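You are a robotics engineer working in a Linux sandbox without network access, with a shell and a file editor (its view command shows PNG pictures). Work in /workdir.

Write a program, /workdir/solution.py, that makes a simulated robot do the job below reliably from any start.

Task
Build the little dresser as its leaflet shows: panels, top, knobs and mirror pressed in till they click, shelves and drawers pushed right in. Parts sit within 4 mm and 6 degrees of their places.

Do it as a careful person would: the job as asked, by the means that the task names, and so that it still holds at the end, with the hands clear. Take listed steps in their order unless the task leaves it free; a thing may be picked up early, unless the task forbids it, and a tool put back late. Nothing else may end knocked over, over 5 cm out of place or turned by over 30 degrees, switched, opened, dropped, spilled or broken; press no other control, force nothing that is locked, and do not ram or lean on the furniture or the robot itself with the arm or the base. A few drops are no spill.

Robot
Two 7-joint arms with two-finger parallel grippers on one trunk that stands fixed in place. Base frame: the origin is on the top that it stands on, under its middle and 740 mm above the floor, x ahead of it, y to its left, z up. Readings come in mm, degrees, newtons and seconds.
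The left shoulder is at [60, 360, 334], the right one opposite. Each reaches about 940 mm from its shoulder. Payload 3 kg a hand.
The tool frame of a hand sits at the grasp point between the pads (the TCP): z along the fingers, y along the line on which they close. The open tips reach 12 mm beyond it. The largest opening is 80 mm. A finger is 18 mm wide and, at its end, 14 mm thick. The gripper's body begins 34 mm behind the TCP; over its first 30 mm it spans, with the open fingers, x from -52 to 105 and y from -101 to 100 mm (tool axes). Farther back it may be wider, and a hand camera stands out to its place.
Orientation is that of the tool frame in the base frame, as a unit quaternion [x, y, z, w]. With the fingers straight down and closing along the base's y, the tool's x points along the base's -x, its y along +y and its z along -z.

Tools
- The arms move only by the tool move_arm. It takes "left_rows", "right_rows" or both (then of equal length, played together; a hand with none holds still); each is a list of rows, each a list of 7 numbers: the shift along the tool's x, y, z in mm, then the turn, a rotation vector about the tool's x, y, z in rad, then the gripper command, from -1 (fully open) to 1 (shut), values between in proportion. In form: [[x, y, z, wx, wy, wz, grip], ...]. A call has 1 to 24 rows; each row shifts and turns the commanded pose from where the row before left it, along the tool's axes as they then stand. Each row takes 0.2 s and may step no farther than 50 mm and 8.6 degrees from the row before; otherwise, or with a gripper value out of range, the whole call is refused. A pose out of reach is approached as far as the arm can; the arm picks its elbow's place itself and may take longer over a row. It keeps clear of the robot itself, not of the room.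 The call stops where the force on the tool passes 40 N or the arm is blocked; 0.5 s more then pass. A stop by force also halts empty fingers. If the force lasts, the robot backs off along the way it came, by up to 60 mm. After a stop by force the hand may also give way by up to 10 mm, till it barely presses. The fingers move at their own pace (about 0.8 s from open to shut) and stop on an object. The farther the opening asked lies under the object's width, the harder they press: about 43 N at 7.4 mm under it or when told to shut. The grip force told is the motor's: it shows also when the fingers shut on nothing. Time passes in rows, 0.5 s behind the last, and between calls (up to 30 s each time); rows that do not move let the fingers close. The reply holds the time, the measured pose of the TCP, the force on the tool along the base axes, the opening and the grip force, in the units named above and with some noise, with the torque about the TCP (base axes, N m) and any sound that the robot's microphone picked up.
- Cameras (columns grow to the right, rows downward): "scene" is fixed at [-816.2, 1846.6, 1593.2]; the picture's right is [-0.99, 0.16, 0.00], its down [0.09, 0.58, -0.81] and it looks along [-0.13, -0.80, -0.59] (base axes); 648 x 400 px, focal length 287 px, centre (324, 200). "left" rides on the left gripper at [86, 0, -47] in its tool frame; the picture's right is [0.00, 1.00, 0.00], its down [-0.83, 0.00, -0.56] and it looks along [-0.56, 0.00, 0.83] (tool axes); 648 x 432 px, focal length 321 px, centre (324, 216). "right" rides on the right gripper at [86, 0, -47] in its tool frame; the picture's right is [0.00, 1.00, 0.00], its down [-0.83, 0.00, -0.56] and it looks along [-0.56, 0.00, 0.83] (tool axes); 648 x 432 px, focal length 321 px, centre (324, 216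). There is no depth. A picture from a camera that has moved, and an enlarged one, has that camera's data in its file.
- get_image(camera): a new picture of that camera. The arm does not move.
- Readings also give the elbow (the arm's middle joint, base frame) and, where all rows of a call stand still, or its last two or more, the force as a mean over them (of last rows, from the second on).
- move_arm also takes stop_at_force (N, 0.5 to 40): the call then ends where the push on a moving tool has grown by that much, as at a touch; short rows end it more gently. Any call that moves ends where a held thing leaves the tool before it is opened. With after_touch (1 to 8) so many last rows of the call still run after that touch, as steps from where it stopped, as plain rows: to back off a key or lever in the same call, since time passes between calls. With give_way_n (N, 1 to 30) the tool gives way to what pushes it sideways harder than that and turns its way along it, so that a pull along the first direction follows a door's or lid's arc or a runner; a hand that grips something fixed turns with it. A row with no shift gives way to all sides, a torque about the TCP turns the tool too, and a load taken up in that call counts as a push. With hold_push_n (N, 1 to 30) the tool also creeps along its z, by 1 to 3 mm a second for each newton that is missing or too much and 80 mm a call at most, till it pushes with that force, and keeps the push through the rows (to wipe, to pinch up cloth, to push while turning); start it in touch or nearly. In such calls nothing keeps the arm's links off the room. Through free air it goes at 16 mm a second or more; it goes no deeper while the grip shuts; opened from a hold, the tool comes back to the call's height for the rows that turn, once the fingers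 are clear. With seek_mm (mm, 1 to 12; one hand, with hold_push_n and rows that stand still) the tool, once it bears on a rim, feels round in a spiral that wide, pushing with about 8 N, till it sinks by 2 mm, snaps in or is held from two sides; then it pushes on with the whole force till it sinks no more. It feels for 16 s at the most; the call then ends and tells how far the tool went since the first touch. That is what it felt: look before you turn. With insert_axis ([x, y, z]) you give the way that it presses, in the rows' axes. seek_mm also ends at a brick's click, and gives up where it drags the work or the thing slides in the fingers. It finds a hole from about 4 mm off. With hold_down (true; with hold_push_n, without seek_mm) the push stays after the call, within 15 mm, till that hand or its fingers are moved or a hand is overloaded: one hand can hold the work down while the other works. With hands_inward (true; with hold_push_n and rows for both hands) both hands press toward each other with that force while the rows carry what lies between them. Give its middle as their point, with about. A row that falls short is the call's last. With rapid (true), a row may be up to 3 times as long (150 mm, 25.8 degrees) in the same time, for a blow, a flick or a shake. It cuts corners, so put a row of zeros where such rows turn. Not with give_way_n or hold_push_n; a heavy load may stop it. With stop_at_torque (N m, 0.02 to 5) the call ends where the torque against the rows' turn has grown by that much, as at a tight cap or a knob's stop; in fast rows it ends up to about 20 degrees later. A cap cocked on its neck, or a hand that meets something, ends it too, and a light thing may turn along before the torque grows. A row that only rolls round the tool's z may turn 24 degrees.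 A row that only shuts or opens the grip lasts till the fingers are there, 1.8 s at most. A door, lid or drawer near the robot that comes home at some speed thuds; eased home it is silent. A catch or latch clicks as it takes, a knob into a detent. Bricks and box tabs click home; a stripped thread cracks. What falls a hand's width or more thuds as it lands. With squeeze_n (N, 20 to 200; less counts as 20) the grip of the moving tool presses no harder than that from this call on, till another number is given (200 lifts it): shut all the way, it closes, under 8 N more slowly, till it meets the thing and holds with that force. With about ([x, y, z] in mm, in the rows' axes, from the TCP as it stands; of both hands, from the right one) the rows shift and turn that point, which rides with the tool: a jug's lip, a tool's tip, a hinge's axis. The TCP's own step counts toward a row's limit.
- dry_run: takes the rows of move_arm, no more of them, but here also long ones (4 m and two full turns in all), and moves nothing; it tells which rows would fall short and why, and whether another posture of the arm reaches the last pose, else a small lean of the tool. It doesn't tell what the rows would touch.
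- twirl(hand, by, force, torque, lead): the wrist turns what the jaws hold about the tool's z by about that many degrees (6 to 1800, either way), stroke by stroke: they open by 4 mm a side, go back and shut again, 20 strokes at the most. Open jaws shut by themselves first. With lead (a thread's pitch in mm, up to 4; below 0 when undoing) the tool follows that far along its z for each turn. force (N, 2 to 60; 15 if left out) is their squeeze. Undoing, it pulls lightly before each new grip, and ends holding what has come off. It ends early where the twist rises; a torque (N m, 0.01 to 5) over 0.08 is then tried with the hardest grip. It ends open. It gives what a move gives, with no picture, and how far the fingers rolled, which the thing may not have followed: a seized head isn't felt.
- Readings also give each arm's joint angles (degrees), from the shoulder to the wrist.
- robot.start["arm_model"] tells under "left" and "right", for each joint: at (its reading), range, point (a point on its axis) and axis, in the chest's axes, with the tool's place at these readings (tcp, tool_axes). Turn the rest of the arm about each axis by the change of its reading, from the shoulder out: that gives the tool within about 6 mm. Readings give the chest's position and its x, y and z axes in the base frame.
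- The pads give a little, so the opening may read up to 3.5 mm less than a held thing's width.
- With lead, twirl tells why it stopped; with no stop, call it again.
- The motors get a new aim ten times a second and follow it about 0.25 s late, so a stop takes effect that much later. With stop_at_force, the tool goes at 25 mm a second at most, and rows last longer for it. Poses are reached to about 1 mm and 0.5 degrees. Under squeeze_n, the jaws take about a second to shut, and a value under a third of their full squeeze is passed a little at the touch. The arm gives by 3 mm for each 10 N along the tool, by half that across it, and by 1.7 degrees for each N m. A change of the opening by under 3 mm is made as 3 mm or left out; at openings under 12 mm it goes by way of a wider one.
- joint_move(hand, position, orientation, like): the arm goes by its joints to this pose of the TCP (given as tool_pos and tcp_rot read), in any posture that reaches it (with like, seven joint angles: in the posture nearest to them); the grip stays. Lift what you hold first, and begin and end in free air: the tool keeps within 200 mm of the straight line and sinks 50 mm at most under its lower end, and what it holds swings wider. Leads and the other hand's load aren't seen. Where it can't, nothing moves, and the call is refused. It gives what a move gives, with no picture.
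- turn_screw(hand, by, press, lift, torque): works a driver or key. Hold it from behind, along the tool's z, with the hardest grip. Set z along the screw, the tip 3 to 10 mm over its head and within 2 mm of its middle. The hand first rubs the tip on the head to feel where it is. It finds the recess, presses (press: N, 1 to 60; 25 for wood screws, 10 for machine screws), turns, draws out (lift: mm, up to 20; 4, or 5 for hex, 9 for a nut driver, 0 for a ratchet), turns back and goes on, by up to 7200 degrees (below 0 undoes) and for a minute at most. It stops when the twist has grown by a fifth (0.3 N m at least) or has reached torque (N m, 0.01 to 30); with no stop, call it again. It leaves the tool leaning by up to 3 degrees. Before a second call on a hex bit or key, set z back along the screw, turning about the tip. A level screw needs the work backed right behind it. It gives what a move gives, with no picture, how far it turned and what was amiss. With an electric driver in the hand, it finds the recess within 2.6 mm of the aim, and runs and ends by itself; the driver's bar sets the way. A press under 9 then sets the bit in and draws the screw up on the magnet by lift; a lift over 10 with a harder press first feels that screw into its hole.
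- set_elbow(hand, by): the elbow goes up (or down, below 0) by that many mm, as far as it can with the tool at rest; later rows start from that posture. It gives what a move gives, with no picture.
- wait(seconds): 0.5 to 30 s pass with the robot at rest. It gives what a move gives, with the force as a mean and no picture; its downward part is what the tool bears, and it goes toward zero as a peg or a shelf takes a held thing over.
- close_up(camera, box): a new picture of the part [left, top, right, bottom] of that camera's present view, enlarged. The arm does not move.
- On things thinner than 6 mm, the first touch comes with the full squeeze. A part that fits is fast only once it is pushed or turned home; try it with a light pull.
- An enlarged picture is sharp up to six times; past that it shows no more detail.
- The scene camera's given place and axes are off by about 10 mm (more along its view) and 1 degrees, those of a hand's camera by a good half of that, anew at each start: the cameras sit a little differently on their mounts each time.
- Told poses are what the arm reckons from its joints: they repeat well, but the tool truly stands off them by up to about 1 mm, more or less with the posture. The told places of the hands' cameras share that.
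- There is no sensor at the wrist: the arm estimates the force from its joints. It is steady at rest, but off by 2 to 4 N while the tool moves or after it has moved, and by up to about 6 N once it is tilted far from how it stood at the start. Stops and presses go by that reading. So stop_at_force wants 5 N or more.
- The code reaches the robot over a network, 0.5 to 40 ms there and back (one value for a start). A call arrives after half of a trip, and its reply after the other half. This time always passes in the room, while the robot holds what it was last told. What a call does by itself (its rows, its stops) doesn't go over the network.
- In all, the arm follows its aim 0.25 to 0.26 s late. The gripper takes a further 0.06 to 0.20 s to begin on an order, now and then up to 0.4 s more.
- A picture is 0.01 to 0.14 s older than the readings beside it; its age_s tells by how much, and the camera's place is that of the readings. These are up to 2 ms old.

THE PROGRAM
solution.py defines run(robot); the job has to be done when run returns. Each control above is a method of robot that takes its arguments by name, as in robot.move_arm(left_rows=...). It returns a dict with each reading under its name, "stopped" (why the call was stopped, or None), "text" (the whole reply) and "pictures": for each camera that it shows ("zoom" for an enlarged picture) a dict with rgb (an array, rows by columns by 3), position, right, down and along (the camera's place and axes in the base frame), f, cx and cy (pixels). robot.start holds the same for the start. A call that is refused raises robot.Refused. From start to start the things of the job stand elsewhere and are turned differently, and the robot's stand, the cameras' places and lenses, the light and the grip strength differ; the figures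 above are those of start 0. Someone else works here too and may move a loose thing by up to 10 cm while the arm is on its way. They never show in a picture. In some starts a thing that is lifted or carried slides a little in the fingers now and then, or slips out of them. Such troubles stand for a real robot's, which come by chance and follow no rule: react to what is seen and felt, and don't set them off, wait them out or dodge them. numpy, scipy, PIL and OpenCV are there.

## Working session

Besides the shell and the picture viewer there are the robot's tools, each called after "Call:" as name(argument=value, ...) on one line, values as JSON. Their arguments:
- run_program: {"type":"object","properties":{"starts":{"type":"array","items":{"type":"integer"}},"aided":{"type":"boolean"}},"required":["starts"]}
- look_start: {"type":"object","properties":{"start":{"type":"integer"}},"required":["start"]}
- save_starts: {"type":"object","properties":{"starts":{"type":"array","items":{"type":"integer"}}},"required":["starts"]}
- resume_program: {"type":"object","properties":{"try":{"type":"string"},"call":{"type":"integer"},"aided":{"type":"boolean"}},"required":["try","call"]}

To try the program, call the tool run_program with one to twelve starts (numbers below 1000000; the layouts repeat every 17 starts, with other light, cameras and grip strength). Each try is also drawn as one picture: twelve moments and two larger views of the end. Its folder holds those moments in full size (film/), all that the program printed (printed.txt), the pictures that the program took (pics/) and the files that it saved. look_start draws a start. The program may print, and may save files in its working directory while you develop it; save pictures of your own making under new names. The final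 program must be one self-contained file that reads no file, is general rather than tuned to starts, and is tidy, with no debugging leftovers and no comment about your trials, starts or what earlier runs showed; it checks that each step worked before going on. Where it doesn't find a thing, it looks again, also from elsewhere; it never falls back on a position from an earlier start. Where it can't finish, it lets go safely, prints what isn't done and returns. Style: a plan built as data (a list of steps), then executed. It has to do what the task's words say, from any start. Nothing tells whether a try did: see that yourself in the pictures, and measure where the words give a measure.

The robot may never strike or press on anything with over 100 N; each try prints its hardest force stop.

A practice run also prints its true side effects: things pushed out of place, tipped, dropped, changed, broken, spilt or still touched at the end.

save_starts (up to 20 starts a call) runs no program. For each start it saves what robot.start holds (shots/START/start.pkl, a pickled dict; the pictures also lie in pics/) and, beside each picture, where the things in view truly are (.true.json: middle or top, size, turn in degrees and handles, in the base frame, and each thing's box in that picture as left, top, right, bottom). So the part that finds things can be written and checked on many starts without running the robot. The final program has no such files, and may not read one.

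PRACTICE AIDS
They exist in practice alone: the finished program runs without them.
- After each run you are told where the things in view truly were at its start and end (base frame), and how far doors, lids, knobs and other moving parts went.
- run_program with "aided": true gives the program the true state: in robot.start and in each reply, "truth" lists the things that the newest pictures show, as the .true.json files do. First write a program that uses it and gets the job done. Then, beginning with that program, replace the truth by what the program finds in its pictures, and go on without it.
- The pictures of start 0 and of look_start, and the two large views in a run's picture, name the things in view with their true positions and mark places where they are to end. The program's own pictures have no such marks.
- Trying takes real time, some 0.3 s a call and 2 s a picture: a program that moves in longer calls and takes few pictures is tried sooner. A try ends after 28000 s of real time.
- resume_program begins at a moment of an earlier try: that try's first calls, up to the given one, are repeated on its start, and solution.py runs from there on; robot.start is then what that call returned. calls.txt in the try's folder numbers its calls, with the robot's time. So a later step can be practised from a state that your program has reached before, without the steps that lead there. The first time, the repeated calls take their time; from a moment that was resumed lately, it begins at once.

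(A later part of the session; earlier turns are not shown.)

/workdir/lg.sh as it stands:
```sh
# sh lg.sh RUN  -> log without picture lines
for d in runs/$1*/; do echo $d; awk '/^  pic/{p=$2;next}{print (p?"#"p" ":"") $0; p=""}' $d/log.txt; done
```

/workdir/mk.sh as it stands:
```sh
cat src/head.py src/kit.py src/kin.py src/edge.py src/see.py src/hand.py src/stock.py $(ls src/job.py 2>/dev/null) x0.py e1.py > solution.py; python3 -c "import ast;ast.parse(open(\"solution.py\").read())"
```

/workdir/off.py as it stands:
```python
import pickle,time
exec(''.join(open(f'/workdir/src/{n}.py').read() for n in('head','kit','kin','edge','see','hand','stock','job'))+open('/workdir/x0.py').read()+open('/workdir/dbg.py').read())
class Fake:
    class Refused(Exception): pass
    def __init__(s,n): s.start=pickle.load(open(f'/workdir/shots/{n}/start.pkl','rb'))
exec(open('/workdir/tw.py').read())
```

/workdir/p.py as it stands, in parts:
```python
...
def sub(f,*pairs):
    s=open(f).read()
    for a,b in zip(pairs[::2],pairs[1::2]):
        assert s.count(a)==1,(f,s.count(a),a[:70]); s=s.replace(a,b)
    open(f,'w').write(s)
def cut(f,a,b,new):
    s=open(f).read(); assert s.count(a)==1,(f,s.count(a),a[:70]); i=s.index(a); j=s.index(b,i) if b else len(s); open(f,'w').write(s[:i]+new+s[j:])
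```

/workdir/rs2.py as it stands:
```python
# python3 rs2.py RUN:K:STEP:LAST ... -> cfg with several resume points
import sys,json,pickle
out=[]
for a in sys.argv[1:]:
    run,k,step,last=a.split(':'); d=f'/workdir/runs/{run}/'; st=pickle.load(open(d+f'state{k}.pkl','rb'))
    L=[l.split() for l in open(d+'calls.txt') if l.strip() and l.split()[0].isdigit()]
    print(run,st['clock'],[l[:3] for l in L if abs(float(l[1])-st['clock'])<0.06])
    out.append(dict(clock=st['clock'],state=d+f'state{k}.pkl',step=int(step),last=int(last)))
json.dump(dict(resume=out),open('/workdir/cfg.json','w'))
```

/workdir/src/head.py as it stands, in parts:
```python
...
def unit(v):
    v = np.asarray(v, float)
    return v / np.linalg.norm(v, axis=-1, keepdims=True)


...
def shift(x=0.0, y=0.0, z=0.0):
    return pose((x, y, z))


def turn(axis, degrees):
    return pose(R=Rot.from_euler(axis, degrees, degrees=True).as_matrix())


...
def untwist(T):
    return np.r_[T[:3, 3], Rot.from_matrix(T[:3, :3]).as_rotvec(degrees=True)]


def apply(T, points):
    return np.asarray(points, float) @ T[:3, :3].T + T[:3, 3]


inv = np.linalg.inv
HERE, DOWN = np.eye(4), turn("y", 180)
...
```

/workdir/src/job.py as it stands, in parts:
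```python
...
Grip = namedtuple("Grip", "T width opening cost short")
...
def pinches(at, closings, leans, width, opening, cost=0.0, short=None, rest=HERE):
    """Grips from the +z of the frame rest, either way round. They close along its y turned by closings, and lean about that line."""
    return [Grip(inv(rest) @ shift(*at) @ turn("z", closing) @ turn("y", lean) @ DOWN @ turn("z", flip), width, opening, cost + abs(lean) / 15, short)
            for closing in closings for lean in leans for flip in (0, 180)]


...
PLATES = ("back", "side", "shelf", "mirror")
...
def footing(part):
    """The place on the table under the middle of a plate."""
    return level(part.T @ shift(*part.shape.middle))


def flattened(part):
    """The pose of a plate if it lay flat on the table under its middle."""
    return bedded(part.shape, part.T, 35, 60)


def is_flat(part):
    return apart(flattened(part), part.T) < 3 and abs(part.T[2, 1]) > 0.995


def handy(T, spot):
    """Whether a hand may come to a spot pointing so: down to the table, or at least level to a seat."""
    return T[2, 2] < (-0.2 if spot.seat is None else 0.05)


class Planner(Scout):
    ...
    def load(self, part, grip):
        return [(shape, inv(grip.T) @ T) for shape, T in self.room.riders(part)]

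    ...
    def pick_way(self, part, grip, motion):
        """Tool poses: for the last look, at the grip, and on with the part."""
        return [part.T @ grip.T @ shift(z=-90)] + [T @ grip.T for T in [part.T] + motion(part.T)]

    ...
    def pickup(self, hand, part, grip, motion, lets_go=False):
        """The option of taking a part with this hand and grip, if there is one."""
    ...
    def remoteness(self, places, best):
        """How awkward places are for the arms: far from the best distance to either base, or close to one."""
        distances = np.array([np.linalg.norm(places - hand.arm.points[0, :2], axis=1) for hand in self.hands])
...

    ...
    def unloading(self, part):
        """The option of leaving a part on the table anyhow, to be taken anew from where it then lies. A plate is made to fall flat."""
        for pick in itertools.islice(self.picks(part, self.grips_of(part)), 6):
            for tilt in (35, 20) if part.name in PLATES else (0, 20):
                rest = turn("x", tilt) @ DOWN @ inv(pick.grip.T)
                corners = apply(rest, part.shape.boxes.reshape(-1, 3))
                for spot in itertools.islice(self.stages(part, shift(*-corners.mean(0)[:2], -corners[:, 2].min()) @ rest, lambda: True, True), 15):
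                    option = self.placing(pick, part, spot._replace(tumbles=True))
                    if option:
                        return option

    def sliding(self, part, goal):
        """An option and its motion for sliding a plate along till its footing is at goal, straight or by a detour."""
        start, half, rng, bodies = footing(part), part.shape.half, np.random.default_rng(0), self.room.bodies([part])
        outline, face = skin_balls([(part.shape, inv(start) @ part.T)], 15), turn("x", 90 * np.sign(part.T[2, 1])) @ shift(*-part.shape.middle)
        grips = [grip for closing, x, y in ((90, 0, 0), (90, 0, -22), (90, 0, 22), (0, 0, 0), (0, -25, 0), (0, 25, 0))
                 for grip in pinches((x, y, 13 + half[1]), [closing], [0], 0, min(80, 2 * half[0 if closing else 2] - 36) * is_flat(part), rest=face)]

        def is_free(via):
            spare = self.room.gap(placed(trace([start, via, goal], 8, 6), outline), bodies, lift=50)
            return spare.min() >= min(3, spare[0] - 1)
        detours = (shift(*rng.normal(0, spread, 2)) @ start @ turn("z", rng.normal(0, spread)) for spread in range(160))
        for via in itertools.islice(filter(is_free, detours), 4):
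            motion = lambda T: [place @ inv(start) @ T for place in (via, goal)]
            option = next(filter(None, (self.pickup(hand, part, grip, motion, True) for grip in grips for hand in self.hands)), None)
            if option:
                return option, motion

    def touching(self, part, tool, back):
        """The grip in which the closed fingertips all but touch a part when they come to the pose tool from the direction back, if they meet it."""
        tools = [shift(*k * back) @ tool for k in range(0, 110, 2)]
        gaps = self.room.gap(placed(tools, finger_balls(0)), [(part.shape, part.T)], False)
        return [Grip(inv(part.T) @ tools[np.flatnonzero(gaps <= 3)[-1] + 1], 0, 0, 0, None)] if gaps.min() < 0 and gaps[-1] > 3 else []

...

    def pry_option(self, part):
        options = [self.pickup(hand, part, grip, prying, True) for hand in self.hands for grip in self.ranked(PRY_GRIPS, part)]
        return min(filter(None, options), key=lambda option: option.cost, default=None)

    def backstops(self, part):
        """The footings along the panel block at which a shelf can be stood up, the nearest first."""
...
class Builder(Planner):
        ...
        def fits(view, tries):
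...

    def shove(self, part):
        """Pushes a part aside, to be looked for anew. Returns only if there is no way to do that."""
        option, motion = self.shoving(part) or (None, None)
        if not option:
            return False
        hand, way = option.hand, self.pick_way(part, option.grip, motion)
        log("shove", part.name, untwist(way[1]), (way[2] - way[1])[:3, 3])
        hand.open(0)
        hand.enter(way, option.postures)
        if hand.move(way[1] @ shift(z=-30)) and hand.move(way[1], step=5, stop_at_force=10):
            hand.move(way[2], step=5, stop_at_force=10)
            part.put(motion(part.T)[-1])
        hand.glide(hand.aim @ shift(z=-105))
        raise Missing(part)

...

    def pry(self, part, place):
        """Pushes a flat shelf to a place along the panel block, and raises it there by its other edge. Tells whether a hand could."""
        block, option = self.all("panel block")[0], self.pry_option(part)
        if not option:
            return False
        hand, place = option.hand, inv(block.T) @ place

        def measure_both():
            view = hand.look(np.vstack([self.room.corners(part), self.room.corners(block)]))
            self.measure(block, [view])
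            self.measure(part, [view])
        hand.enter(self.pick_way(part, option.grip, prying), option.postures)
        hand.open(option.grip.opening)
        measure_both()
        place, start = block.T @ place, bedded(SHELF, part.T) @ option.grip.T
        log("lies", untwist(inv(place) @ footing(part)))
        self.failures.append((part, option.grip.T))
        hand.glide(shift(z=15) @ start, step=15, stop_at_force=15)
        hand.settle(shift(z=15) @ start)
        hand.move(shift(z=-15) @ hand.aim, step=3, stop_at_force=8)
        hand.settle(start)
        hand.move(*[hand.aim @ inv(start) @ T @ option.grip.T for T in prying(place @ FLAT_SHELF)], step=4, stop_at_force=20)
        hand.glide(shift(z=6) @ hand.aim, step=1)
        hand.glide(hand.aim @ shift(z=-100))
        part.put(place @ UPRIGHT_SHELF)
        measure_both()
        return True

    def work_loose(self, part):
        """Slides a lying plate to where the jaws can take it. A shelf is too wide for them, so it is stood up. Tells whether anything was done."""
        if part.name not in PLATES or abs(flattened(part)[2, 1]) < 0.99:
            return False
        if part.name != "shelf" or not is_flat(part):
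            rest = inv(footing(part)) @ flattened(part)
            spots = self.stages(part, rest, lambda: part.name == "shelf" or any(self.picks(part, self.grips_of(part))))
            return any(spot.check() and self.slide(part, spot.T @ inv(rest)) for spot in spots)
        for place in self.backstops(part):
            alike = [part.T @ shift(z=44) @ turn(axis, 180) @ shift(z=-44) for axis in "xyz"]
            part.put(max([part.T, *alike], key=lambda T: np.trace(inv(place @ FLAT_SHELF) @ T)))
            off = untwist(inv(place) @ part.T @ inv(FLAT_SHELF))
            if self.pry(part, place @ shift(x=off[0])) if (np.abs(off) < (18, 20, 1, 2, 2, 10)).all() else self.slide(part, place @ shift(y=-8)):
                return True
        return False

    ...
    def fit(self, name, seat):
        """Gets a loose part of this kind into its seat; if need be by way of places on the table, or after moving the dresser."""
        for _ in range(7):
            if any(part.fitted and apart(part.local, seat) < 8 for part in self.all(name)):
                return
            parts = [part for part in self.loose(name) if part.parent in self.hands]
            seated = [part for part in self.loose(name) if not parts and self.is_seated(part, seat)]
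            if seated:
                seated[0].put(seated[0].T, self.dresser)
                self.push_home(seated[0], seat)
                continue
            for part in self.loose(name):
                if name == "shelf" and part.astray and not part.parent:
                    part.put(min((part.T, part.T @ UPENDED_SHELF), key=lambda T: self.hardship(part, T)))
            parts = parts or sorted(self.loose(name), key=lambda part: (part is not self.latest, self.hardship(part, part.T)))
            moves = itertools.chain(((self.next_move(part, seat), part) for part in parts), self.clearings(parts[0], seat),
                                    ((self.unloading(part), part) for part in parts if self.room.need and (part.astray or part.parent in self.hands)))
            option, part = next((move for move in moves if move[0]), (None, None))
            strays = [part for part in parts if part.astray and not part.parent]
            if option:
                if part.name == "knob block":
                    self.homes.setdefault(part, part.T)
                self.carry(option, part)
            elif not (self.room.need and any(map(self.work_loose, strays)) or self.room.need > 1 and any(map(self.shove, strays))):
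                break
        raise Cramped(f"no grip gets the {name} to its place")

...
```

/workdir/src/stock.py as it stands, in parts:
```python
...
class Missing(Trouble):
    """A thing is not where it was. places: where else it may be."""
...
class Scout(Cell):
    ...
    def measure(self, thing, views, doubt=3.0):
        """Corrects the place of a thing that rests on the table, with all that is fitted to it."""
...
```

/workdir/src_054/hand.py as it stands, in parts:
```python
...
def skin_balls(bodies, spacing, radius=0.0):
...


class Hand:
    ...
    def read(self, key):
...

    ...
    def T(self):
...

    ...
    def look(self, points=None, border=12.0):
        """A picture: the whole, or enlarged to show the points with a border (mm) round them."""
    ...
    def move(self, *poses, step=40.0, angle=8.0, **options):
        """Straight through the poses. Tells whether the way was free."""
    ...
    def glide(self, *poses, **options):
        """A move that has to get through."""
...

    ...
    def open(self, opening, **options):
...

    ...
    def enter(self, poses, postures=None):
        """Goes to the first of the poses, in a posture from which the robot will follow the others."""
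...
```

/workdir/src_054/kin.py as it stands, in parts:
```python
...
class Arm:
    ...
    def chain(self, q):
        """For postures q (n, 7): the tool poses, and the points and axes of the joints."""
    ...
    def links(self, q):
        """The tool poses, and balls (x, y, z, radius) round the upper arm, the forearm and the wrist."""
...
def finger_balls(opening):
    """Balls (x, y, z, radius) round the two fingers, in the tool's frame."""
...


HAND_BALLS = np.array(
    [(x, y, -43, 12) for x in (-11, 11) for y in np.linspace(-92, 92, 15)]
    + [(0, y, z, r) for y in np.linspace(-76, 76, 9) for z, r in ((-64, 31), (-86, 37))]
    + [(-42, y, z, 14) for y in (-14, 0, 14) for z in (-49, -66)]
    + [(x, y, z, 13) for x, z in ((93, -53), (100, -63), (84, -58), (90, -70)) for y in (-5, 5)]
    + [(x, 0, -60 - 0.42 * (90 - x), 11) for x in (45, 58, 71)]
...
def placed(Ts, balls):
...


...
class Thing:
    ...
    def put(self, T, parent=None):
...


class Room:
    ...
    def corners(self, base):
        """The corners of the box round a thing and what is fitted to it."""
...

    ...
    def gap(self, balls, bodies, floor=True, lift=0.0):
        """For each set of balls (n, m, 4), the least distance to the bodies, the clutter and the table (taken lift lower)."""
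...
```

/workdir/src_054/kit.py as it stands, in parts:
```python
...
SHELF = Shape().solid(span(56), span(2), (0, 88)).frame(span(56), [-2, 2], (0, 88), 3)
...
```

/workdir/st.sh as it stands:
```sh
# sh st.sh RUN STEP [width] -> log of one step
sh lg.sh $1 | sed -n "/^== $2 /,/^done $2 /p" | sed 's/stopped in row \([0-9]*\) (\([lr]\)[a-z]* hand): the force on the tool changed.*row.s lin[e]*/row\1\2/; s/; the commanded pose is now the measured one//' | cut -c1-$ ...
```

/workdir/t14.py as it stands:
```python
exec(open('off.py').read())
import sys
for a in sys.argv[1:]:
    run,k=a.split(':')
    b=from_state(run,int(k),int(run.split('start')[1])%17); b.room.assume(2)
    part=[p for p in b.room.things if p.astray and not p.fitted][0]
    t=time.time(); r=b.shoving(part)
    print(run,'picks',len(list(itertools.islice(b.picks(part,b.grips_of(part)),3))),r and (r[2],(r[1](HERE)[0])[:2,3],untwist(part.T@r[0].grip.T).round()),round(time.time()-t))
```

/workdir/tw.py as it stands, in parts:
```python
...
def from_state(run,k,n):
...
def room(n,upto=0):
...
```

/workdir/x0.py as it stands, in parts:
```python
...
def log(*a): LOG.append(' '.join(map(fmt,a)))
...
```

```bash
cd /workdir && python3 - <<'E'
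from p import *
cut('src/job.py','def flattened(part):','def handy(T, spot)','')
sub('src/job.py',' * is_flat(part), rest=face)',', rest=face)')
cut('src/job.py','    def touching(self, part, tool, back):','    def pry_option(','''    def touches(self, part, points, headings, lean, back=None):
        """Grips with the closed fingertips all but on a part: they aim at the points, and come along their own axis or from the direction back."""
        for point, heading, roll in itertools.product(points, headings, (0, 180, 90, 270)):
            tool = shift(*point) @ turn("z", heading) @ turn("y", lean) @ shift(z=12) @ DOWN @ turn("z", roll)
            tools = [shift(*k * (-tool[:3, 2] if back is None else back)) @ tool for k in range(0, 110, 2)]
            gaps = self.room.gap(placed(tools, finger_balls(0)), [(part.shape, part.T)], False)
            if gaps.min() < 0 and gaps[-1] > 3:
                yield Grip(inv(part.T) @ tools[np.flatnonzero(gaps <= 3)[-1] + 1], 0, 0, 0, None)

    def drags(self, part):
        """Where there is room to press the closed fingertips on the face of a lying plate, the most central first."""
        if part.name not in PLATES or abs(part.T[2, 1]) < 0.8:
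            return []
        offsets = sorted(itertools.product((0, -0.6, 0.6), [0], (0, -0.6, 0.6)), key=np.linalg.norm)
        points = apply(part.T, part.shape.middle + part.shape.half * offsets)
        grips = itertools.chain(self.touches(part, points, (0, 30, 60), 0), self.touches(part, points, range(0, 360, 30), 25))
        return list(itertools.islice((grip for grip in grips if self.hands[0].fits(self.pick_way(part, grip, lambda T: []), 0, [part]) > 0), 100))

    def shoving(self, part):
        """For getting a part out of a tight place: an option, its motion, and whether the fingertips drag the part or push it."""
        middle, skin, drags = apply(part.T, part.shape.middle), skin_balls([(part.shape, part.T)], 15), self.drags(part)
        ground, bodies = self.room.ground([part, *self.hands]), self.room.bodies([part])
        merit = lambda way: ground(skin[:, :3] + way).mean() / 4 - self.remoteness((middle + way)[None, :2], 480)[0]
        for way in sorted((75 * (footing(part) @ turn("z", a))[:3, 0] for a in range(0, 360, 30)), key=merit, reverse=True):
            spare = self.room.gap(placed([shift(*k * way) for k in np.linspace(0, 1, 9)], skin), bodies, lift=50)
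            if spare.min() < min(spare[0], 0) - 8:
                continue
            motion, heading = lambda T: [shift(*way) @ T], np.degrees(np.arctan2(way[1], way[0]))
            pushes = [grip for rise, lean in itertools.product((-1, 15, -12), (0, -20))
                      for grip in self.touches(part, [(*middle[:2], max(middle[2] + rise, 1 - lean / 5))], [heading], lean, -unit(way))]
            for (k, grip), hand in itertools.product(enumerate(drags + pushes), self.hands):
                option = self.pickup(hand, part, grip, motion, True)
                if option:
                    return option, motion, k < len(drags)
        return None, None, False

''')
cut('src/job.py','    def shove(self, part):','    def pry(self, part, place):','''    def drag(self, hand, way):
        """Presses the fingertips on what lies under the first pose of way, and takes that along through the others."""
        hand.glide(way[0] @ shift(z=-12), stop_at_force=12)
        hand.move(way[0] @ shift(z=12), step=2, stop_at_force=8)
        touch = inv(way[0]) @ hand.T
        hand.move(*[T @ touch for T in way[1:]], step=10, angle=6, hold_push_n=10)
        log("dragged", untwist(touch), untwist(inv(way[-1]) @ hand.T), hand.read("ft_force"))
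        hand.aim = hand.T

    def shove(self, part):
        """Moves a part aside with the fingertips, to be looked for anew. Returns only if there is no way to do that."""
        option, motion, dragging = self.shoving(part)
        if not option:
            return False
        hand, way = option.hand, self.pick_way(part, option.grip, motion)
        log("shove", part.name, dragging, untwist(way[1]), (way[2] - way[1])[:3, 3])
        hand.open(0)
        hand.enter(way, option.postures)
        if dragging:
            self.drag(hand, way[1:])
        elif hand.move(way[1] @ shift(z=-30)) and hand.move(way[1], step=5, stop_at_force=10):
            hand.move(way[2], step=5, stop_at_force=10)
        part.put(motion(part.T)[-1])
        hand.glide(hand.aim @ shift(z=-105))
        raise Missing(part)

    def slide(self, part, goal):
        """Drags a flat shelf along till its footing is at goal. Tells whether there was a way."""
        option, motion = self.sliding(part, goal)
        if not option:
            return False
        hand = option.hand
        hand.enter(self.pick_way(part, option.grip, motion), option.postures)
        hand.open(option.grip.opening)
        self.measure(part, [hand.look(self.room.corners(part), 20)])
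        self.drag(hand, self.pick_way(part, option.grip, motion)[1:])
        hand.glide(hand.aim @ shift(z=-105))
        part.put(motion(part.T)[-1])
        self.measure(part, [hand.look(self.room.corners(part), 25)])
        return True

''')
cut('src/job.py','    def work_loose(self, part):','        for place in self.backstops(part):','''    def stand_up(self, part):
        """A flat shelf is too wide for the jaws: slides it to the panel block, or pries it up there. Tells whether anything was done."""
        if part.name != "shelf" or abs(part.T[2, 1]) < 0.998 or part.T[2, 3] > 5:
            return False
''')
sub('src/job.py','map(self.work_loose, strays)','map(self.stand_up, strays)')
cut('src/job.py','    def sliding(self, part, goal):','        def is_free(via)','''    def sliding(self, part, goal):
        """An option and its motion for sliding a flat shelf along till its footing is at goal, straight or by a detour."""
        start, rng, bodies = footing(part), np.random.default_rng(0), self.room.bodies([part])
        outline, face = skin_balls([(SHELF, inv(start) @ part.T)], 15), turn("x", 90 * np.sign(part.T[2, 1])) @ shift(z=-44)
        grips = [grip for y in (0, -22, 22) for grip in pinches((0, y, 15), [90], [0], 0, 76, rest=face)]
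        grips += [grip for x in (0, -25, 25) for grip in pinches((x, 0, 15), [0], [0], 0, 52, rest=face)]

''')
sub('src/job.py','''            if option:
                return option, motion

''','''            if option:
                return option, motion
        return None, None

''')
E
python3 t14.py 058_start2:2 058_start8:4 053_start7:8; python3 rs2.py 058_start2:2:1:1 058_start4:2:1:1 058_start6:4:3:3 058_start8:4:3:3 058_start14:2:1:1 054_start7:9:8:8; sh mk.sh
```

```text
058_start2 picks 0 (True, array([-70.63, -25.24]), array([429., 456.,  39.,  44., 164.,  36.])) 3
058_start8 picks 0 (True, array([ 72.83, -17.93]), array([ 197.,  441.,   46., -150.,  -40.,    9.])) 8
053_start7 picks 0 (False, array([74.92, -3.51]), array([365., 218.,  67., 130., 124.,   0.])) 1
058_start2 170.5 [['126', '170.5', 's'], ['127', '170.5', 's']]
058_start4 176.3 [['124', '176.3', 's'], ['125', '176.3', 's']]
058_start6 307.1 [['248', '307.1', 's']]
058_start8 489.1 [['386', '489.1', 's'], ['387', '489.1', 's']]
058_start14 183.8 [['128', '183.8', 's'], ['129', '183.8', 's']]
054_start7 637.0 [['493', '637.0', 's']]
```

Call:
resume_program(try="058_start2", call=127)

```text
start 2: the program ran to its end; ended at 687 s after 294 calls; force stops 0; side effects: none; picture: runs/059_start2/film.png
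truly, at the start (base frame, mm): dresser plinth middle [301.0, 79.0, 9.0], turned 1.0 degrees; slide-in shelf middle [512.0, 288.0, 49.0], turned 19.0 degrees; slide-in shelf middle [526.0, 250.0, 49.0], turned 19.0 degrees; little drawer middle [430.0, -75.0, 19.0], turned 177.0 degrees; little drawer middle [237.0, -247.0, 19.0], turned 170.0 degrees; back panel middle [471.0, 404.0, 80.0], turned 19.0 degrees; side panel middle [485.0, 366.0, 80.0], turned -71.0 degrees; side panel middle [499.0, 327.0, 80.0], turned -71.0 degrees; dresser top middle [302.0, 274.0, 14.0], turned 79.0 degrees; round mirror middle [539.0, 211.0, 57.0], turned 19.0 degrees; dresser leaflet middle [620.0, -88.0, 133.0], turned -91.0 degrees; panel block middle [505.0, 308.0, 10.0], turned -71.0 degrees; dish divider middle [265.0, 495.0, 35.0], turned -180.0 degrees; knob block middle [422.0, -205.0, 9.0], turned -83.0 degrees; dish divider middle [265.0, 535.0, 35.0], turned -180.0 degrees; dish divider middle [265.0, 575.0, 35.0], turned -180.0 degrees
truly, at the end (base frame, mm): dresser plinth middle [301.0, 79.0, 9.0], turned 1.0 degrees; slide-in shelf middle [553.0, 237.0, 49.0], turned 29.0 degrees; slide-in shelf middle [573.0, 201.0, 49.0], turned 29.0 degrees; little drawer middle [268.0, -93.0, 19.0], turned 154.0 degrees; little drawer middle [430.0, -75.0, 19.0], turned 177.0 degrees; little drawer middle [237.0, -247.0, 19.0], turned 170.0 degrees; back panel middle [429.0, 483.0, 3.0], turned 23.0 degrees; side panel middle [513.0, 308.0, 80.0], turned -61.0 degrees; side panel middle [533.0, 272.0, 80.0], turned -61.0 degrees; dresser top middle [296.0, 259.0, 14.0], turned 74.0 degrees; drawer knob middle [383.0, -267.0, 8.0], turned 13.0 degrees; drawer knob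 middle [422.0, -205.0, 20.0], turned -83.0 degrees; drawer knob middle [468.0, -234.0, 8.0], turned 145.0 degrees; round mirror middle [593.0, 165.0, 57.0], turned 29.0 degrees
press the back panel in: no grip gets the back to its place
press the back panel in: no grip gets the back to its place
press the back panel in: the back is not where it was
press the back panel in: the back is not where it was
press the back panel in: the right hand did not get where it should
press the back panel in: the back is not where it was
press the back panel in: the right hand did not get where it should
press the back panel in: the back is not where it was
press the back panel in: the back is not where it was
press the back panel in: the back is not where it was
press the back panel in: the right hand did not get where it should
press the back panel in: the back is not where it was
press the back panel in: no grip gets the back to its place
press the back panel in: no grip gets the back to its place
FAILED 1
```

Call:
resume_program(try="058_start4", call=125)

```text
start 4: the program ran to its end; ended at 220 s after 40 calls; force stops 0; side effects: none; picture: runs/060_start4/film.png
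truly, at the start (base frame, mm): dresser plinth middle [341.0, 462.0, 9.0], turned 151.0 degrees; slide-in shelf middle [497.0, 671.0, 49.0], turned -8.0 degrees; slide-in shelf middle [492.0, 630.0, 49.0], turned -8.0 degrees; little drawer middle [236.0, 303.0, 19.0], turned 180.0 degrees; little drawer middle [444.0, 301.0, 19.0], turned 179.0 degrees; little drawer middle [284.0, 149.0, 19.0], turned -179.0 degrees; back panel middle [514.0, 793.0, 80.0], turned -8.0 degrees; side panel middle [508.0, 752.0, 80.0], turned -98.0 degrees; side panel middle [503.0, 712.0, 80.0], turned -98.0 degrees; dresser top middle [182.0, 661.0, 14.0], turned -104.0 degrees; drawer knob middle [451.0, 125.0, 8.0], turned -118.0 degrees; drawer knob middle [512.0, 86.0, 8.0], turned 35.0 degrees; round mirror middle [486.0, 590.0, 57.0], turned -8.0 degrees; knob block middle [434.0, 176.0, 9.0], turned -90.0 degrees; white corner tray middle [469.0, -40.0, 15.0], turned -90.0 degrees; dresser leaflet middle [627.0, 328.0, 133.0], turned -88.0 degrees
truly, at the end (base frame, mm): dresser plinth middle [340.0, 462.0, 9.0], turned 151.0 degrees; slide-in shelf middle [497.0, 671.0, 49.0], turned -8.0 degrees; slide-in shelf middle [492.0, 630.0, 49.0], turned -8.0 degrees; little drawer middle [236.0, 303.0, 19.0], turned 180.0 degrees; little drawer middle [444.0, 301.0, 19.0], turned 179.0 degrees; little drawer middle [284.0, 149.0, 19.0], turned -179.0 degrees; back panel middle [319.0, 423.0, 80.0], turned 151.0 degrees; side panel middle [508.0, 752.0, 80.0], turned -98.0 degrees; side panel middle [503.0, 712.0, 80.0], turned -98.0 degrees; dresser top middle [182.0, 661.0, 14.0], turned -104.0 degrees; round mirror middle [486.0, 590.0, 57.0], turned -8.0 degrees
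press the back panel in: no hand gets at the back
press the back panel in: no hand gets at the back
press the back panel in: no hand gets at the back
press the back panel in: no hand gets at the back
FAILED 1
```

Call:
resume_program(try="058_start6", call=248)

```text
start 6: the program ran to its end; ended at 868 s after 233 calls; force stops 11, the hardest at 82 N; side effects: none; picture: runs/061_start6/film.png
truly, at the start (base frame, mm): dresser plinth middle [295.0, 139.0, 9.0], turned -120.0 degrees; slide-in shelf middle [495.0, 375.0, 49.0], turned -1.0 degrees; slide-in shelf middle [494.0, 334.0, 49.0], turned -1.0 degrees; little drawer middle [250.0, -19.0, 19.0], turned 177.0 degrees; little drawer middle [425.0, -14.0, 19.0], turned -180.0 degrees; little drawer middle [256.0, -163.0, 19.0], turned 174.0 degrees; back panel middle [497.0, 498.0, 80.0], turned -1.0 degrees; side panel middle [497.0, 457.0, 80.0], turned -91.0 degrees; side panel middle [496.0, 416.0, 80.0], turned -91.0 degrees; dresser top middle [265.0, 412.0, 14.0], turned 26.0 degrees; round mirror middle [494.0, 293.0, 57.0], turned -1.0 degrees; dresser leaflet middle [626.0, 31.0, 133.0], turned -90.0 degrees; dish divider middle [265.0, 595.0, 35.0], turned -180.0 degrees; dish divider middle [265.0, 635.0, 35.0], turned -180.0 degrees; panel block middle [495.0, 396.0, 10.0], turned -91.0 degrees; dish divider middle [265.0, 675.0, 35.0], turned -180.0 degrees
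truly, at the end (base frame, mm): dresser plinth middle [295.0, 139.0, 9.0], turned -120.0 degrees; slide-in shelf middle [493.0, 375.0, 49.0], turned -1.0 degrees; slide-in shelf middle [493.0, 334.0, 49.0], turned -1.0 degrees; little drawer middle [250.0, -19.0, 19.0], turned 177.0 degrees; little drawer middle [425.0, -14.0, 19.0], turned -180.0 degrees; little drawer middle [256.0, -163.0, 19.0], turned 174.0 degrees; back panel middle [333.0, 116.0, 79.0], turned -120.0 degrees; side panel middle [645.0, 378.0, 7.0], turned 100.0 degrees; side panel middle [323.0, 191.0, 79.0], turned -120.0 degrees; dresser top middle [265.0, 412.0, 14.0], turned 26.0 degrees; round mirror middle [493.0, 293.0, 57.0], turned -1.0 degrees
press the right side in: no grip gets the side to its place
press the right side in: no grip gets the side to its place
press the right side in: the side is not where it was
press the right side in: the side is not where it was
press the right side in: the side is not where it was
press the right side in: the side is not where it was
press the right side in: the side is not where it was
press the right side in: the left arm was stopped on its way
press the right side in: the left arm was stopped on its way
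press the right side in: the left hand did not get where it should
press the right side in: the left arm was stopped on its way
press the right side in: the left arm was stopped on its way
press the right side in: the left arm was stopped on its way
press the right side in: the left arm was stopped on its way
press the right side in: the left arm was stopped on its way
press the right side in: the left arm was stopped on its way
press the right side in: the left arm was stopped on its way
press the right side in: the left arm was stopped on its way
FAILED 3
```

Call:
resume_program(try="058_start8", call=387)

```text
start 8: the program ran to its end; ended at 853 s after 196 calls; force stops 0; side effects: cs column tipped; cs cup3 was pushed out of place; cs column was pushed out of place; picture: runs/062_start8/film.png
truly, at the start (base frame, mm): dresser plinth middle [373.0, 94.0, 9.0], turned 28.0 degrees; slide-in shelf middle [465.0, 300.0, 49.0], turned 15.0 degrees; slide-in shelf middle [476.0, 261.0, 49.0], turned 15.0 degrees; little drawer middle [436.0, -121.0, 19.0], turned 177.0 degrees; little drawer middle [229.0, -240.0, 19.0], turned -157.0 degrees; back panel middle [434.0, 419.0, 80.0], turned 15.0 degrees; side panel middle [444.0, 380.0, 80.0], turned -75.0 degrees; side panel middle [455.0, 340.0, 80.0], turned -75.0 degrees; dresser top middle [262.0, 284.0, 14.0], turned -21.0 degrees; drawer knob middle [475.0, -296.0, 8.0], turned 109.0 degrees; round mirror middle [486.0, 221.0, 57.0], turned 15.0 degrees; dresser leaflet middle [628.0, -66.0, 133.0], turned -89.0 degrees; panel block middle [460.0, 320.0, 10.0], turned -75.0 degrees; knob block middle [430.0, -230.0, 9.0], turned -90.0 degrees; dish divider middle [265.0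, 495.0, 35.0], turned -180.0 degrees; dish divider middle [265.0, 535.0, 35.0], turned -180.0 degrees
truly, at the end (base frame, mm): dresser plinth middle [373.0, 94.0, 9.0], turned 29.0 degrees; slide-in shelf middle [466.0, 298.0, 49.0], turned 15.0 degrees; slide-in shelf middle [476.0, 260.0, 49.0], turned 15.0 degrees; little drawer middle [263.0, -89.0, 19.0], turned 150.0 degrees; little drawer middle [436.0, -121.0, 19.0], turned 177.0 degrees; little drawer middle [229.0, -240.0, 19.0], turned -157.0 degrees; back panel middle [277.0, 55.0, 15.0], turned 101.0 degrees; side panel middle [311.0, 203.0, 24.0], turned 162.0 degrees; side panel middle [170.0, 566.0, 19.0], turned -23.0 degrees; dresser top middle [263.0, 283.0, 14.0], turned -21.0 degrees; drawer knob middle [382.0, -291.0, 8.0], turned -75.0 degrees; drawer knob middle [408.0, -192.0, 8.0], turned 178.0 degrees; round mirror middle [486.0, 221.0, 57.0], turned 15.0 degrees
press the right side in: no grip gets the side to its place
press the right side in: no grip gets the side to its place
press the right side in: the right hand did not get where it should
press the right side in: the right hand did not get where it should
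press the right side in: the plinth is not where it was
press the right side in: the plinth is nowhere to be seen
press the right side in: the plinth is nowhere to be seen
FAILED 3
```

Call:
resume_program(try="058_start14", call=129)

```text
start 14: the program ran to its end; ended at 510 s after 244 calls; force stops 1, the hardest at 40 N; side effects: none; picture: runs/063_start14/film.png
truly, at the start (base frame, mm): dresser plinth middle [397.0, 52.0, 9.0], turned 29.0 degrees; slide-in shelf middle [412.0, 264.0, 49.0], turned 0.0 degrees; slide-in shelf middle [413.0, 223.0, 49.0], turned 0.0 degrees; little drawer middle [436.0, -129.0, 19.0], turned -169.0 degrees; little drawer middle [262.0, -182.0, 19.0], turned 176.0 degrees; back panel middle [411.0, 387.0, 80.0], turned 0.0 degrees; side panel middle [412.0, 346.0, 80.0], turned -90.0 degrees; side panel middle [412.0, 305.0, 80.0], turned -90.0 degrees; drawer knob middle [487.0, -214.0, 8.0], turned 93.0 degrees; drawer knob middle [522.0, -315.0, 8.0], turned -98.0 degrees; round mirror middle [413.0, 182.0, 57.0], turned 0.0 degrees; dresser leaflet middle [640.0, -5.0, 133.0], turned -89.0 degrees; panel block middle [412.0, 285.0, 10.0], turned -90.0 degrees; knob block middle [444.0, -241.0, 9.0], turned -101.0 degrees; dish divider middle [265.0, 495.0, 35.0], turned -180.0 degrees; dish divider middle [265.0, 535.0, 35.0], turned -180.0 degrees
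truly, at the end (base frame, mm): dresser plinth middle [397.0, 53.0, 9.0], turned 29.0 degrees; slide-in shelf middle [412.0, 264.0, 49.0], turned 1.0 degrees; slide-in shelf middle [413.0, 223.0, 49.0], turned 1.0 degrees; little drawer middle [214.0, -20.0, 19.0], turned -168.0 degrees; little drawer middle [436.0, -129.0, 19.0], turned -169.0 degrees; little drawer middle [262.0, -182.0, 19.0], turned 176.0 degrees; back panel middle [376.0, 91.0, 79.0], turned 29.0 degrees; side panel middle [412.0, 346.0, 80.0], turned -89.0 degrees; side panel middle [412.0, 305.0, 80.0], turned -89.0 degrees; round mirror middle [413.0, 182.0, 57.0], turned 1.0 degrees; panel block middle [412.0, 285.0, 10.0], turned -89.0 degrees; dresser leaflet middle [640.0, -5.0, 133.0], turned -89.0 degrees
press the back panel in: no grip gets the back to its place
press the back panel in: no grip gets the back to its place
press the back panel in: the back is not where it was
press the back panel in: the back is not where it was
press the back panel in: the back is not where it was
press the back panel in: the left hand did not get where it should
press the back panel in: the back is not where it was
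press the back panel in: the back is not where it was
```

```bash
cd /workdir && sh st.sh 061_start6 3 200 | grep -v '^  pic' | head -48; echo; sh st.sh 060_start4 1 150 | grep -v '^  pic' | head -14
```

```text
== 3 press the right side in
TROUBLE no grip gets the side to its place
TROUBLE no grip gets the side to its place
shove side True [593.8 398.4 43.2 0.0 180.0 -0.0] [65.5 36.6 0.0]
  STOP 340.70 row12l 8 [-5.0 29.3 0.7 128.4 -1.5 22.3 -2.9] [595.0 398.6 38.2 0.2 -179.9 -0.4] [-1.9 -0.7 2.6]
dragged [-1.2 0.2 5.0 -0.2 0.1 -0.1] [-0.6 -0.1 18.2 -0.1 0.0 -0.0] [-4.5 -1.8 10.6]
TROUBLE the side is not where it was
#4 again side [641.2 377.3 0.0] 4 0.73 221.49 [628.9 435.9 2.7 87.5 6.6 7.9]
shove side True [638.5 377.2 27.2 46.6 173.9 0.0] [26.5 70.2 0.0]
  STOP 399.80 row11l 8 [-1.3 35.7 -0.4 118.6 0.0 25.8 -31.6] [639.3 376.9 24.9 -46.6 -173.6 -0.2] [-0.9 0.5 2.1]
dragged [-0.9 0.1 2.3 -0.1 0.3 0.0] [-1.5 0.0 2.7 -0.4 -0.0 0.0] [-2.2 -3.7 10.2]
TROUBLE the side is not where it was
#8 again side [668.4 446.5 0.0] 4 0.74 239.72 [655.9 505.3 6.4 -9.9 121.7 -123.2]
shove side True [665.5 446.6 30.5 46.6 173.9 0.0] [-26.6 -70.1 0.0]
  STOP 470.20 row13l 8 [-51.4 53.3 44.8 107.5 -55.0 43.8 -4.7] [665.8 446.7 24.9 46.3 173.9 0.4] [-0.3 1.3 1.4]
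dragged [-0.2 0.3 5.6 -0.2 0.1 -0.2] [-0.3 2.0 6.3 -0.7 -0.0 -0.3] [-0.8 6.0 12.4]
TROUBLE the side is not where it was
#12 again side [643.0 378.5 0.0] 4 0.73 227.72 [630.4 436.8 2.5 -9.4 119.6 -124.4]
shove side True [640.2 378.1 26.9 46.6 173.9 0.0] [26.3 70.2 0.0]
  STOP 533.40 row10l 8 [1.1 35.8 -2.6 118.5 3.5 25.7 -34.0] [640.3 378.1 25.2 46.3 173.9 0.0] [-0.6 1.0 2.6]
dragged [-0.1 0.0 1.7 0.0 -0.0 -0.2] [-2.4 1.1 2.3 -0.1 -0.1 -0.1] [-1.7 -3.1 9.3]
TROUBLE the side is not where it was
#16 again side [671.8 447.6 0.0] 4 0.70 205.15 [658.9 506.2 6.5 -10.2 121.4 -123.3]
shove side True [668.7 447.5 30.5 46.6 173.9 0.0] [-26.3 -70.2 0.0]
  STOP 595.90 row13l 8 [-42.5 47.8 34.8 107.9 -43.2 38.3 -11.1] [669.2 447.6 25.1 -46.6 -173.7 -0.2] [-0.7 0.3 2.4]
dragged [-0.4 0.3 5.4 -0.1 0.1 0.0] [-0.7 1.8 6.2 -0.5 0.0 0.0] [-0.1 4.5 8.2]
TROUBLE the side is not where it was
#20 again side [647.4 378.8 0.0] 4 0.72 221.34 [634.7 437.9 6.7 -10.2 121.5 -123.1]
shove side True [644.5 379.2 30.5 180.0 0.0 0.0] [-12.4 74.0 0.0]
  STOP 649.70 stopped (left hand): the force on the tool passed its limit at 40 N (); the commanded pose is  None
TROUBLE the left arm was stopped on its way
shove side True [644.5 379.2 30.5 180.0 0.0 0.0] [-12.4 74.0 0.0]
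  STOP 669.00 stopped (left hand): the force on the tool passed its limit at 40 N (); the commanded pose is  None
TROUBLE the left arm was stopped on its way
shove side True [644.5 379.2 30.5 180.0 0.0 0.0] [-12.4 74.0 0.0]
  STOP 691.20 stopped in row 1 (left hand): the force on the tool passed its limit at 40 N (); the commanded 12 [-25.1 25.7 22.7 121.6 -16.5 33.2 -169.8] [642.9 379.6 116.5 179.5 1.8 3.6] [-0.5 1.4 1.
TROUBLE the left hand did not get where it should
shove side True [644.5 379.2 30.5 180.0 0.0 0.0] [-12.4 74.0 0.0]
  STOP 711.00 stopped (left hand): the force on the tool passed its limit at 82 N (); the commanded pose is  None
TROUBLE the left arm was stopped on its way
shove side True [644.5 379.2 30.5 180.0 0.0 0.0] [-12.4 74.0 0.0]
  STOP 731.40 stopped (left hand): the force on the tool passed its limit at 40 N (); the commanded pose is  None
TROUBLE the left arm was stopped on its way
  STOP 734.50 row5l 20 [-32.4 19.7 30.7 116.2 -13.5 52.7 -172.8] [634.9 393.5 192.9 -179.2 -1.8 8.1] [-2.3 0.8 0.6]
shove side True [644.5 379.2 30.5 180.0 0.0 0.0] [-12.4 74.0 0.0]
  STOP 750.70 stopped (left hand): the force on the tool passed its limit at 40 N (); the commanded pose is  None
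TROUBLE the left arm was stopped on its way
shove side True [644.5 379.2 30.5 180.0 0.0 0.0] [-12.4 74.0 0.0]

== 1 press the back panel in
carry back left 11.39 [54.5 0.0 112.0 -0.0 -145.0 -0.0] False
#1 measure back 0.80 [0.3 -0.6 -0.1 -0.0 -0.0 0.1]
grip back left 4.60 [0.2 -0.1 0.6 0.2 0.4 0.2]
#2 measure plinth 0.89 [0.6 -0.6 0.2 0.0 -0.0 -0.0]
#3 in hand back 0.82 [-0.0 0.1 0.0 0.1 -0.0 -0.2]
#4 in hand back 0.78 [-0.0 0.1 0.0 -0.0 -0.0 -0.0]
measure plinth 0.91 [-0.0 -0.0 0.1 0.0 -0.0 0.0]
entered 3.34 [-0.5 -2.2 0.0]
in 2.24 []
TROUBLE no hand gets at the back
TROUBLE no hand gets at the back
TROUBLE no hand gets at the back
TROUBLE no hand gets at the back
```

```bash
cd /workdir && sh st.sh 059_start2 1 150 | grep -v '^  pic' | head -52
```

```text
== 1 press the back panel in
TROUBLE no grip gets the back to its place
TROUBLE no grip gets the back to its place
shove back True [429.1 455.7 38.9 43.9 163.9 36.3] [-70.6 -25.2 0.0]
  STOP 196.60 row11l 8 [54.5 39.7 -41.4 144.3 121.5 0.5 -130.2] [430.1 457.8 35.5 43.7 164.2 36.2] [2.1 -0.8 1.5]
dragged [0.2 0.7 4.1 0.2 0.1 -0.2] [0.6 3.7 7.2 -0.1 -0.2 -0.6] [5.2 0.0 22.8]
TROUBLE the back is not where it was
#4 again back [369.2 441.0 0.0] 4 0.87 166.27 [385.9 387.7 20.2 -96.5 -16.1 13.0]
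shove back True [374.3 394.8 43.2 43.9 163.9 36.3] [49.9 56.0 0.0]
  STOP 259.50 row12l 8 [67.7 37.7 -41.3 149.9 135.5 -1.8 -132.8] [376.3 398.6 34.7 43.8 164.1 36.5] [0.5 0.3 0.3]
dragged [0.2 0.3 9.5 -0.1 0.2 -0.0] [-0.2 -0.1 19.5 -0.1 0.2 -0.0] [1.8 0.8 0.4]
TROUBLE the back is not where it was
#8 again back [379.6 459.4 0.0] 4 0.84 162.60 [400.3 405.9 3.0 -87.3 -16.7 16.4]
shove back True [384.9 418.0 24.3 -163.9 -43.9 -36.3] [-11.5 -74.1 0.0]
  REFUSED joint_move it found no way there; nothing moved {'hand': 'left', 'position': [241.45, 359.87, 799.29], 'orientation': [-0.2, 0.95, -0.05, 0.
  STOP 323.40 stopped in row 12 (right hand): the force on the tool changed by as much as was asked; the commanded pose now lies on the row's li 8 [66
dragged [1.7 -0.7 4.6 0.3 0.2 0.1] [6.9 -5.5 7.7 0.5 0.5 0.0] [-2.2 6.4 19.2]
TROUBLE the right hand did not get where it should
shove back True [373.4 343.9 24.3 -163.9 -43.9 -36.3] [11.5 74.1 0.0]
  STOP 340.20 stopped in row 12 (right hand): the force on the tool changed by as much as was asked; the commanded pose now lies on the row's li 8 [64
dragged [1.1 -0.3 5.0 0.1 0.3 -0.2] [1.4 0.3 5.1 0.1 -0.1 -0.1] [-2.1 -2.6 6.3]
TROUBLE the back is not where it was
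#12 again back [377.4 468.0 0.0] 4 0.83 126.56 [406.9 421.6 2.0 29.7 -108.9 -110.2]
shove back True [344.6 443.5 24.3 -113.4 -113.4 -25.1] [-36.4 -65.6 0.0]
  REFUSED joint_move it found no way there; nothing moved {'hand': 'left', 'position': [241.45, 359.88, 799.29], 'orientation': [-0.19, 0.95, -0.05, 0
  STOP 401.70 stopped in row 13 (right hand): the force on the tool changed by as much as was asked; the commanded pose now lies on the row's li 8 [55
dragged [1.3 0.3 5.2 0.2 -0.0 -0.0] [9.8 2.2 9.4 -0.3 1.1 0.0] [2.7 6.0 21.4]
TROUBLE the right hand did not get where it should
shove back True [308.2 388.0 22.5 -0.0 180.0 0.0] [65.6 -36.4 0.0]
  STOP 432.90 stopped in row 13 (right hand): the force on the tool changed by as much as was asked; the commanded pose now lies on the row's li 8 [57
dragged [0.0 0.1 5.1 -0.2 0.0 0.0] [2.2 3.2 5.3 -0.2 0.1 0.0] [-7.8 3.2 9.2]
TROUBLE the back is not where it was
#16 again back [392.3 387.6 0.0] 4 0.83 143.43 [429.5 336.9 1.8 33.5 -106.5 -108.1]
shove back True [360.1 355.9 24.3 -142.5 -82.3 -31.6] [-42.9 61.5 0.0]
  STOP 491.10 stopped in row 12 (right hand): the force on the tool changed by as much as was asked; the commanded pose now lies on the row's li 8 [51
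dragged [2.2 -0.0 5.4 0.1 0.3 0.0] [1.9 1.5 5.5 -0.3 -0.1 -0.0] [1.2 -3.9 9.6]
TROUBLE the back is not where it was
#20 again back [355.6 444.7 0.0] 4 0.84 158.82 [388.0 397.8 2.0 -86.2 -27.3 27.5]
shove back False [288.4 400.6 13.5 -159.7 83.1 -0.0] [61.4 43.1 0.0]
TROUBLE the back is not where it was
#24 again back [418.5 470.0 0.0] 4 0.81 93.34 [445.5 422.6 2.5 26.3 -112.0 -112.8]
shove back True [395.5 417.5 24.3 -163.9 -43.9 -36.3] [-41.3 -62.6 0.0]
  STOP 605.60 stopped in row 11 (right hand): the force on the tool changed by as much as was asked; the commanded pose now lies on the row's li 8 [67
dragged [0.7 0.2 4.9 0.2 0.0 -0.1] [8.4 -2.9 8.6 0.7 0.8 0.1] [2.5 6.1 17.6]
TROUBLE the right hand did not get where it should
shove back True [354.2 354.9 24.3 -163.9 -43.9 -36.3] [41.3 62.6 0.0]
  STOP 625.60 stopped in row 12 (right hand): the force on the tool changed by as much as was asked; the commanded pose now lies on the row's li 8 [69
dragged [1.1 0.0 5.1 -0.1 -0.0 0.0] [0.7 -0.3 4.9 -0.1 -0.0 0.0] [-2.3 0.7 3.5]
TROUBLE the back is not where it was
#28 again back [429.5 473.5 0.0] 4 0.86 89.30 [452.9 426.2 1.4 22.6 -113.6 -114.9]
TROUBLE no grip gets the back to its place
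TROUBLE no grip gets the back to its place
```

```bash
cd /workdir && ls runs/061_start6/film; python3 - <<'E'
import cv2,glob
fs=sorted(glob.glob('runs/061_start6/film/*.png'))
im=cv2.imread(fs[-3]); print(im.shape); cv2.imwrite('pics/m1.png',im)
E
grep -n "71[01]\.\|649\.\|669\." runs/061_start6/calls.txt | head
```

```text
00_0s.png
01_35s.png
02_61s.png
03_97s.png
04_138s.png
05_196s.png
06_245s.png
07_349s.png
08_519s.png
09_686s.png
10_767s.png
11_868s.png
(400, 640, 3)
423:423 649.7 s joint_move
427:427 669.0 s joint_move
440:440 711.0 s joint_move
```

View /workdir/pics/m1.png

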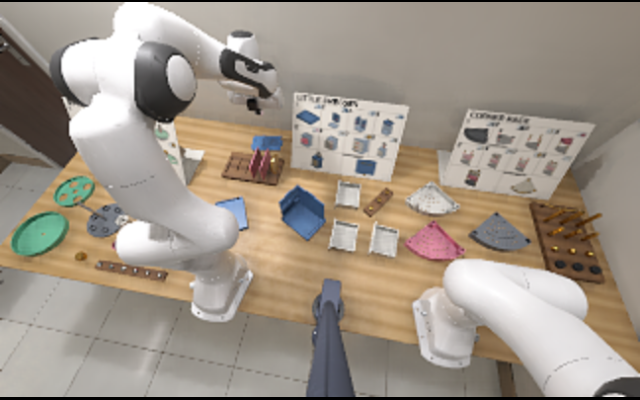

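```bash
cd /workdir && python3 - <<'E'
import pickle,glob,numpy as np
exec(open('off.py').read())
out=[]
for f in sorted(glob.glob('runs/04[1-4]*/state1.pkl')+glob.glob('runs/05[48]*/state1.pkl')):
    d=pickle.load(open(f,'rb'))
    if 'remote' not in d: continue
    r=d['remote']>0; xs=[]
    for j in range(60,340):
        col=r[:,j]
        if col[-2]:
            k=len(col)-2
            while col[k]: k-=1
            xs.append((k+1)*5)
    lf=[T[0,3] for n,T,p,fi in d['things'] if n=='leaflet']
    out.append((int(f.split('start')[1].split('/')[0])%17,np.percentile(xs,[50,90]) if xs else None,len(xs),np.round(lf)))
for o in sorted(out,key=lambda o:o[0]): print(*o)
b=from_state('058_start6',4,6); h=b.hands[0]
q=np.radians([-25.1,25.7,22.7,121.6,-16.5,33.2,-169.8]); T,u,l,w=h.arm.links(q[None]); hb=placed(T,HAND_BALLS)[0]
print(untwist(T[0]),(hb[:,0]+hb[:,3]).max(),(w[0,:,0]+w[0,:,3]).max())
E
```

```text
0 [750. 750.] 225 [646. 644. 459.]
1 [750. 765.] 240 [644. 645. 460.]
1 [750. 760.] 243 [644. 643. 458.]
2 [750. 750.] 220 [620. 644. 460.]
2 [745. 750.] 250 [620. 643. 457.]
3 [750. 750.] 206 [644. 645. 458.]
3 [750. 755.] 239 [642. 645. 459.]
4 [750. 757.] 137 [643. 628. 460.]
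4 [750. 750.] 136 [644. 627. 457.]
5 [750. 750.] 255 [623. 644. 459.]
5 [750. 760.] 263 [623. 645. 459.]
6 [745. 750.] 222 [626. 642. 458.]
6 [750. 760.] 235 [626. 644. 459.]
7 [750. 750.] 225 [644. 645. 459.]
7 [750. 750.] 233 [646. 644. 459.]
8 [750. 765.] 221 [629. 642. 458.]
8 [750. 750.] 259 [630. 645. 460.]
9 [750. 750.] 208 [627. 644. 459.]
9 [745. 755.] 226 [627. 644. 457.]
10 [745. 745.] 265 [623. 643. 458.]
10 [750. 750.] 257 [624. 644. 460.]
11 [745.  752.5] 256 [646. 644. 458.]
12 [750. 750.] 221 [632. 643. 459.]
12 [750. 750.] 252 [633. 646. 459.]
13 [745. 750.] 250 [644. 644. 456.]
13 [750. 750.] 224 [645. 645. 458.]
14 [750. 750.] 229 [641. 644. 459.]
14 [750. 750.] 254 [640. 645. 458.]
15 [750. 750.] 247 [624. 644. 458.]
15 [750. 750.] 266 [624. 644. 458.]
16 [750. 750.] 156 [628. 642. 457.]
[642.93 379.74 116.63 179.43   1.77   3.72] 753.3051344964473 685.0397380584617
```

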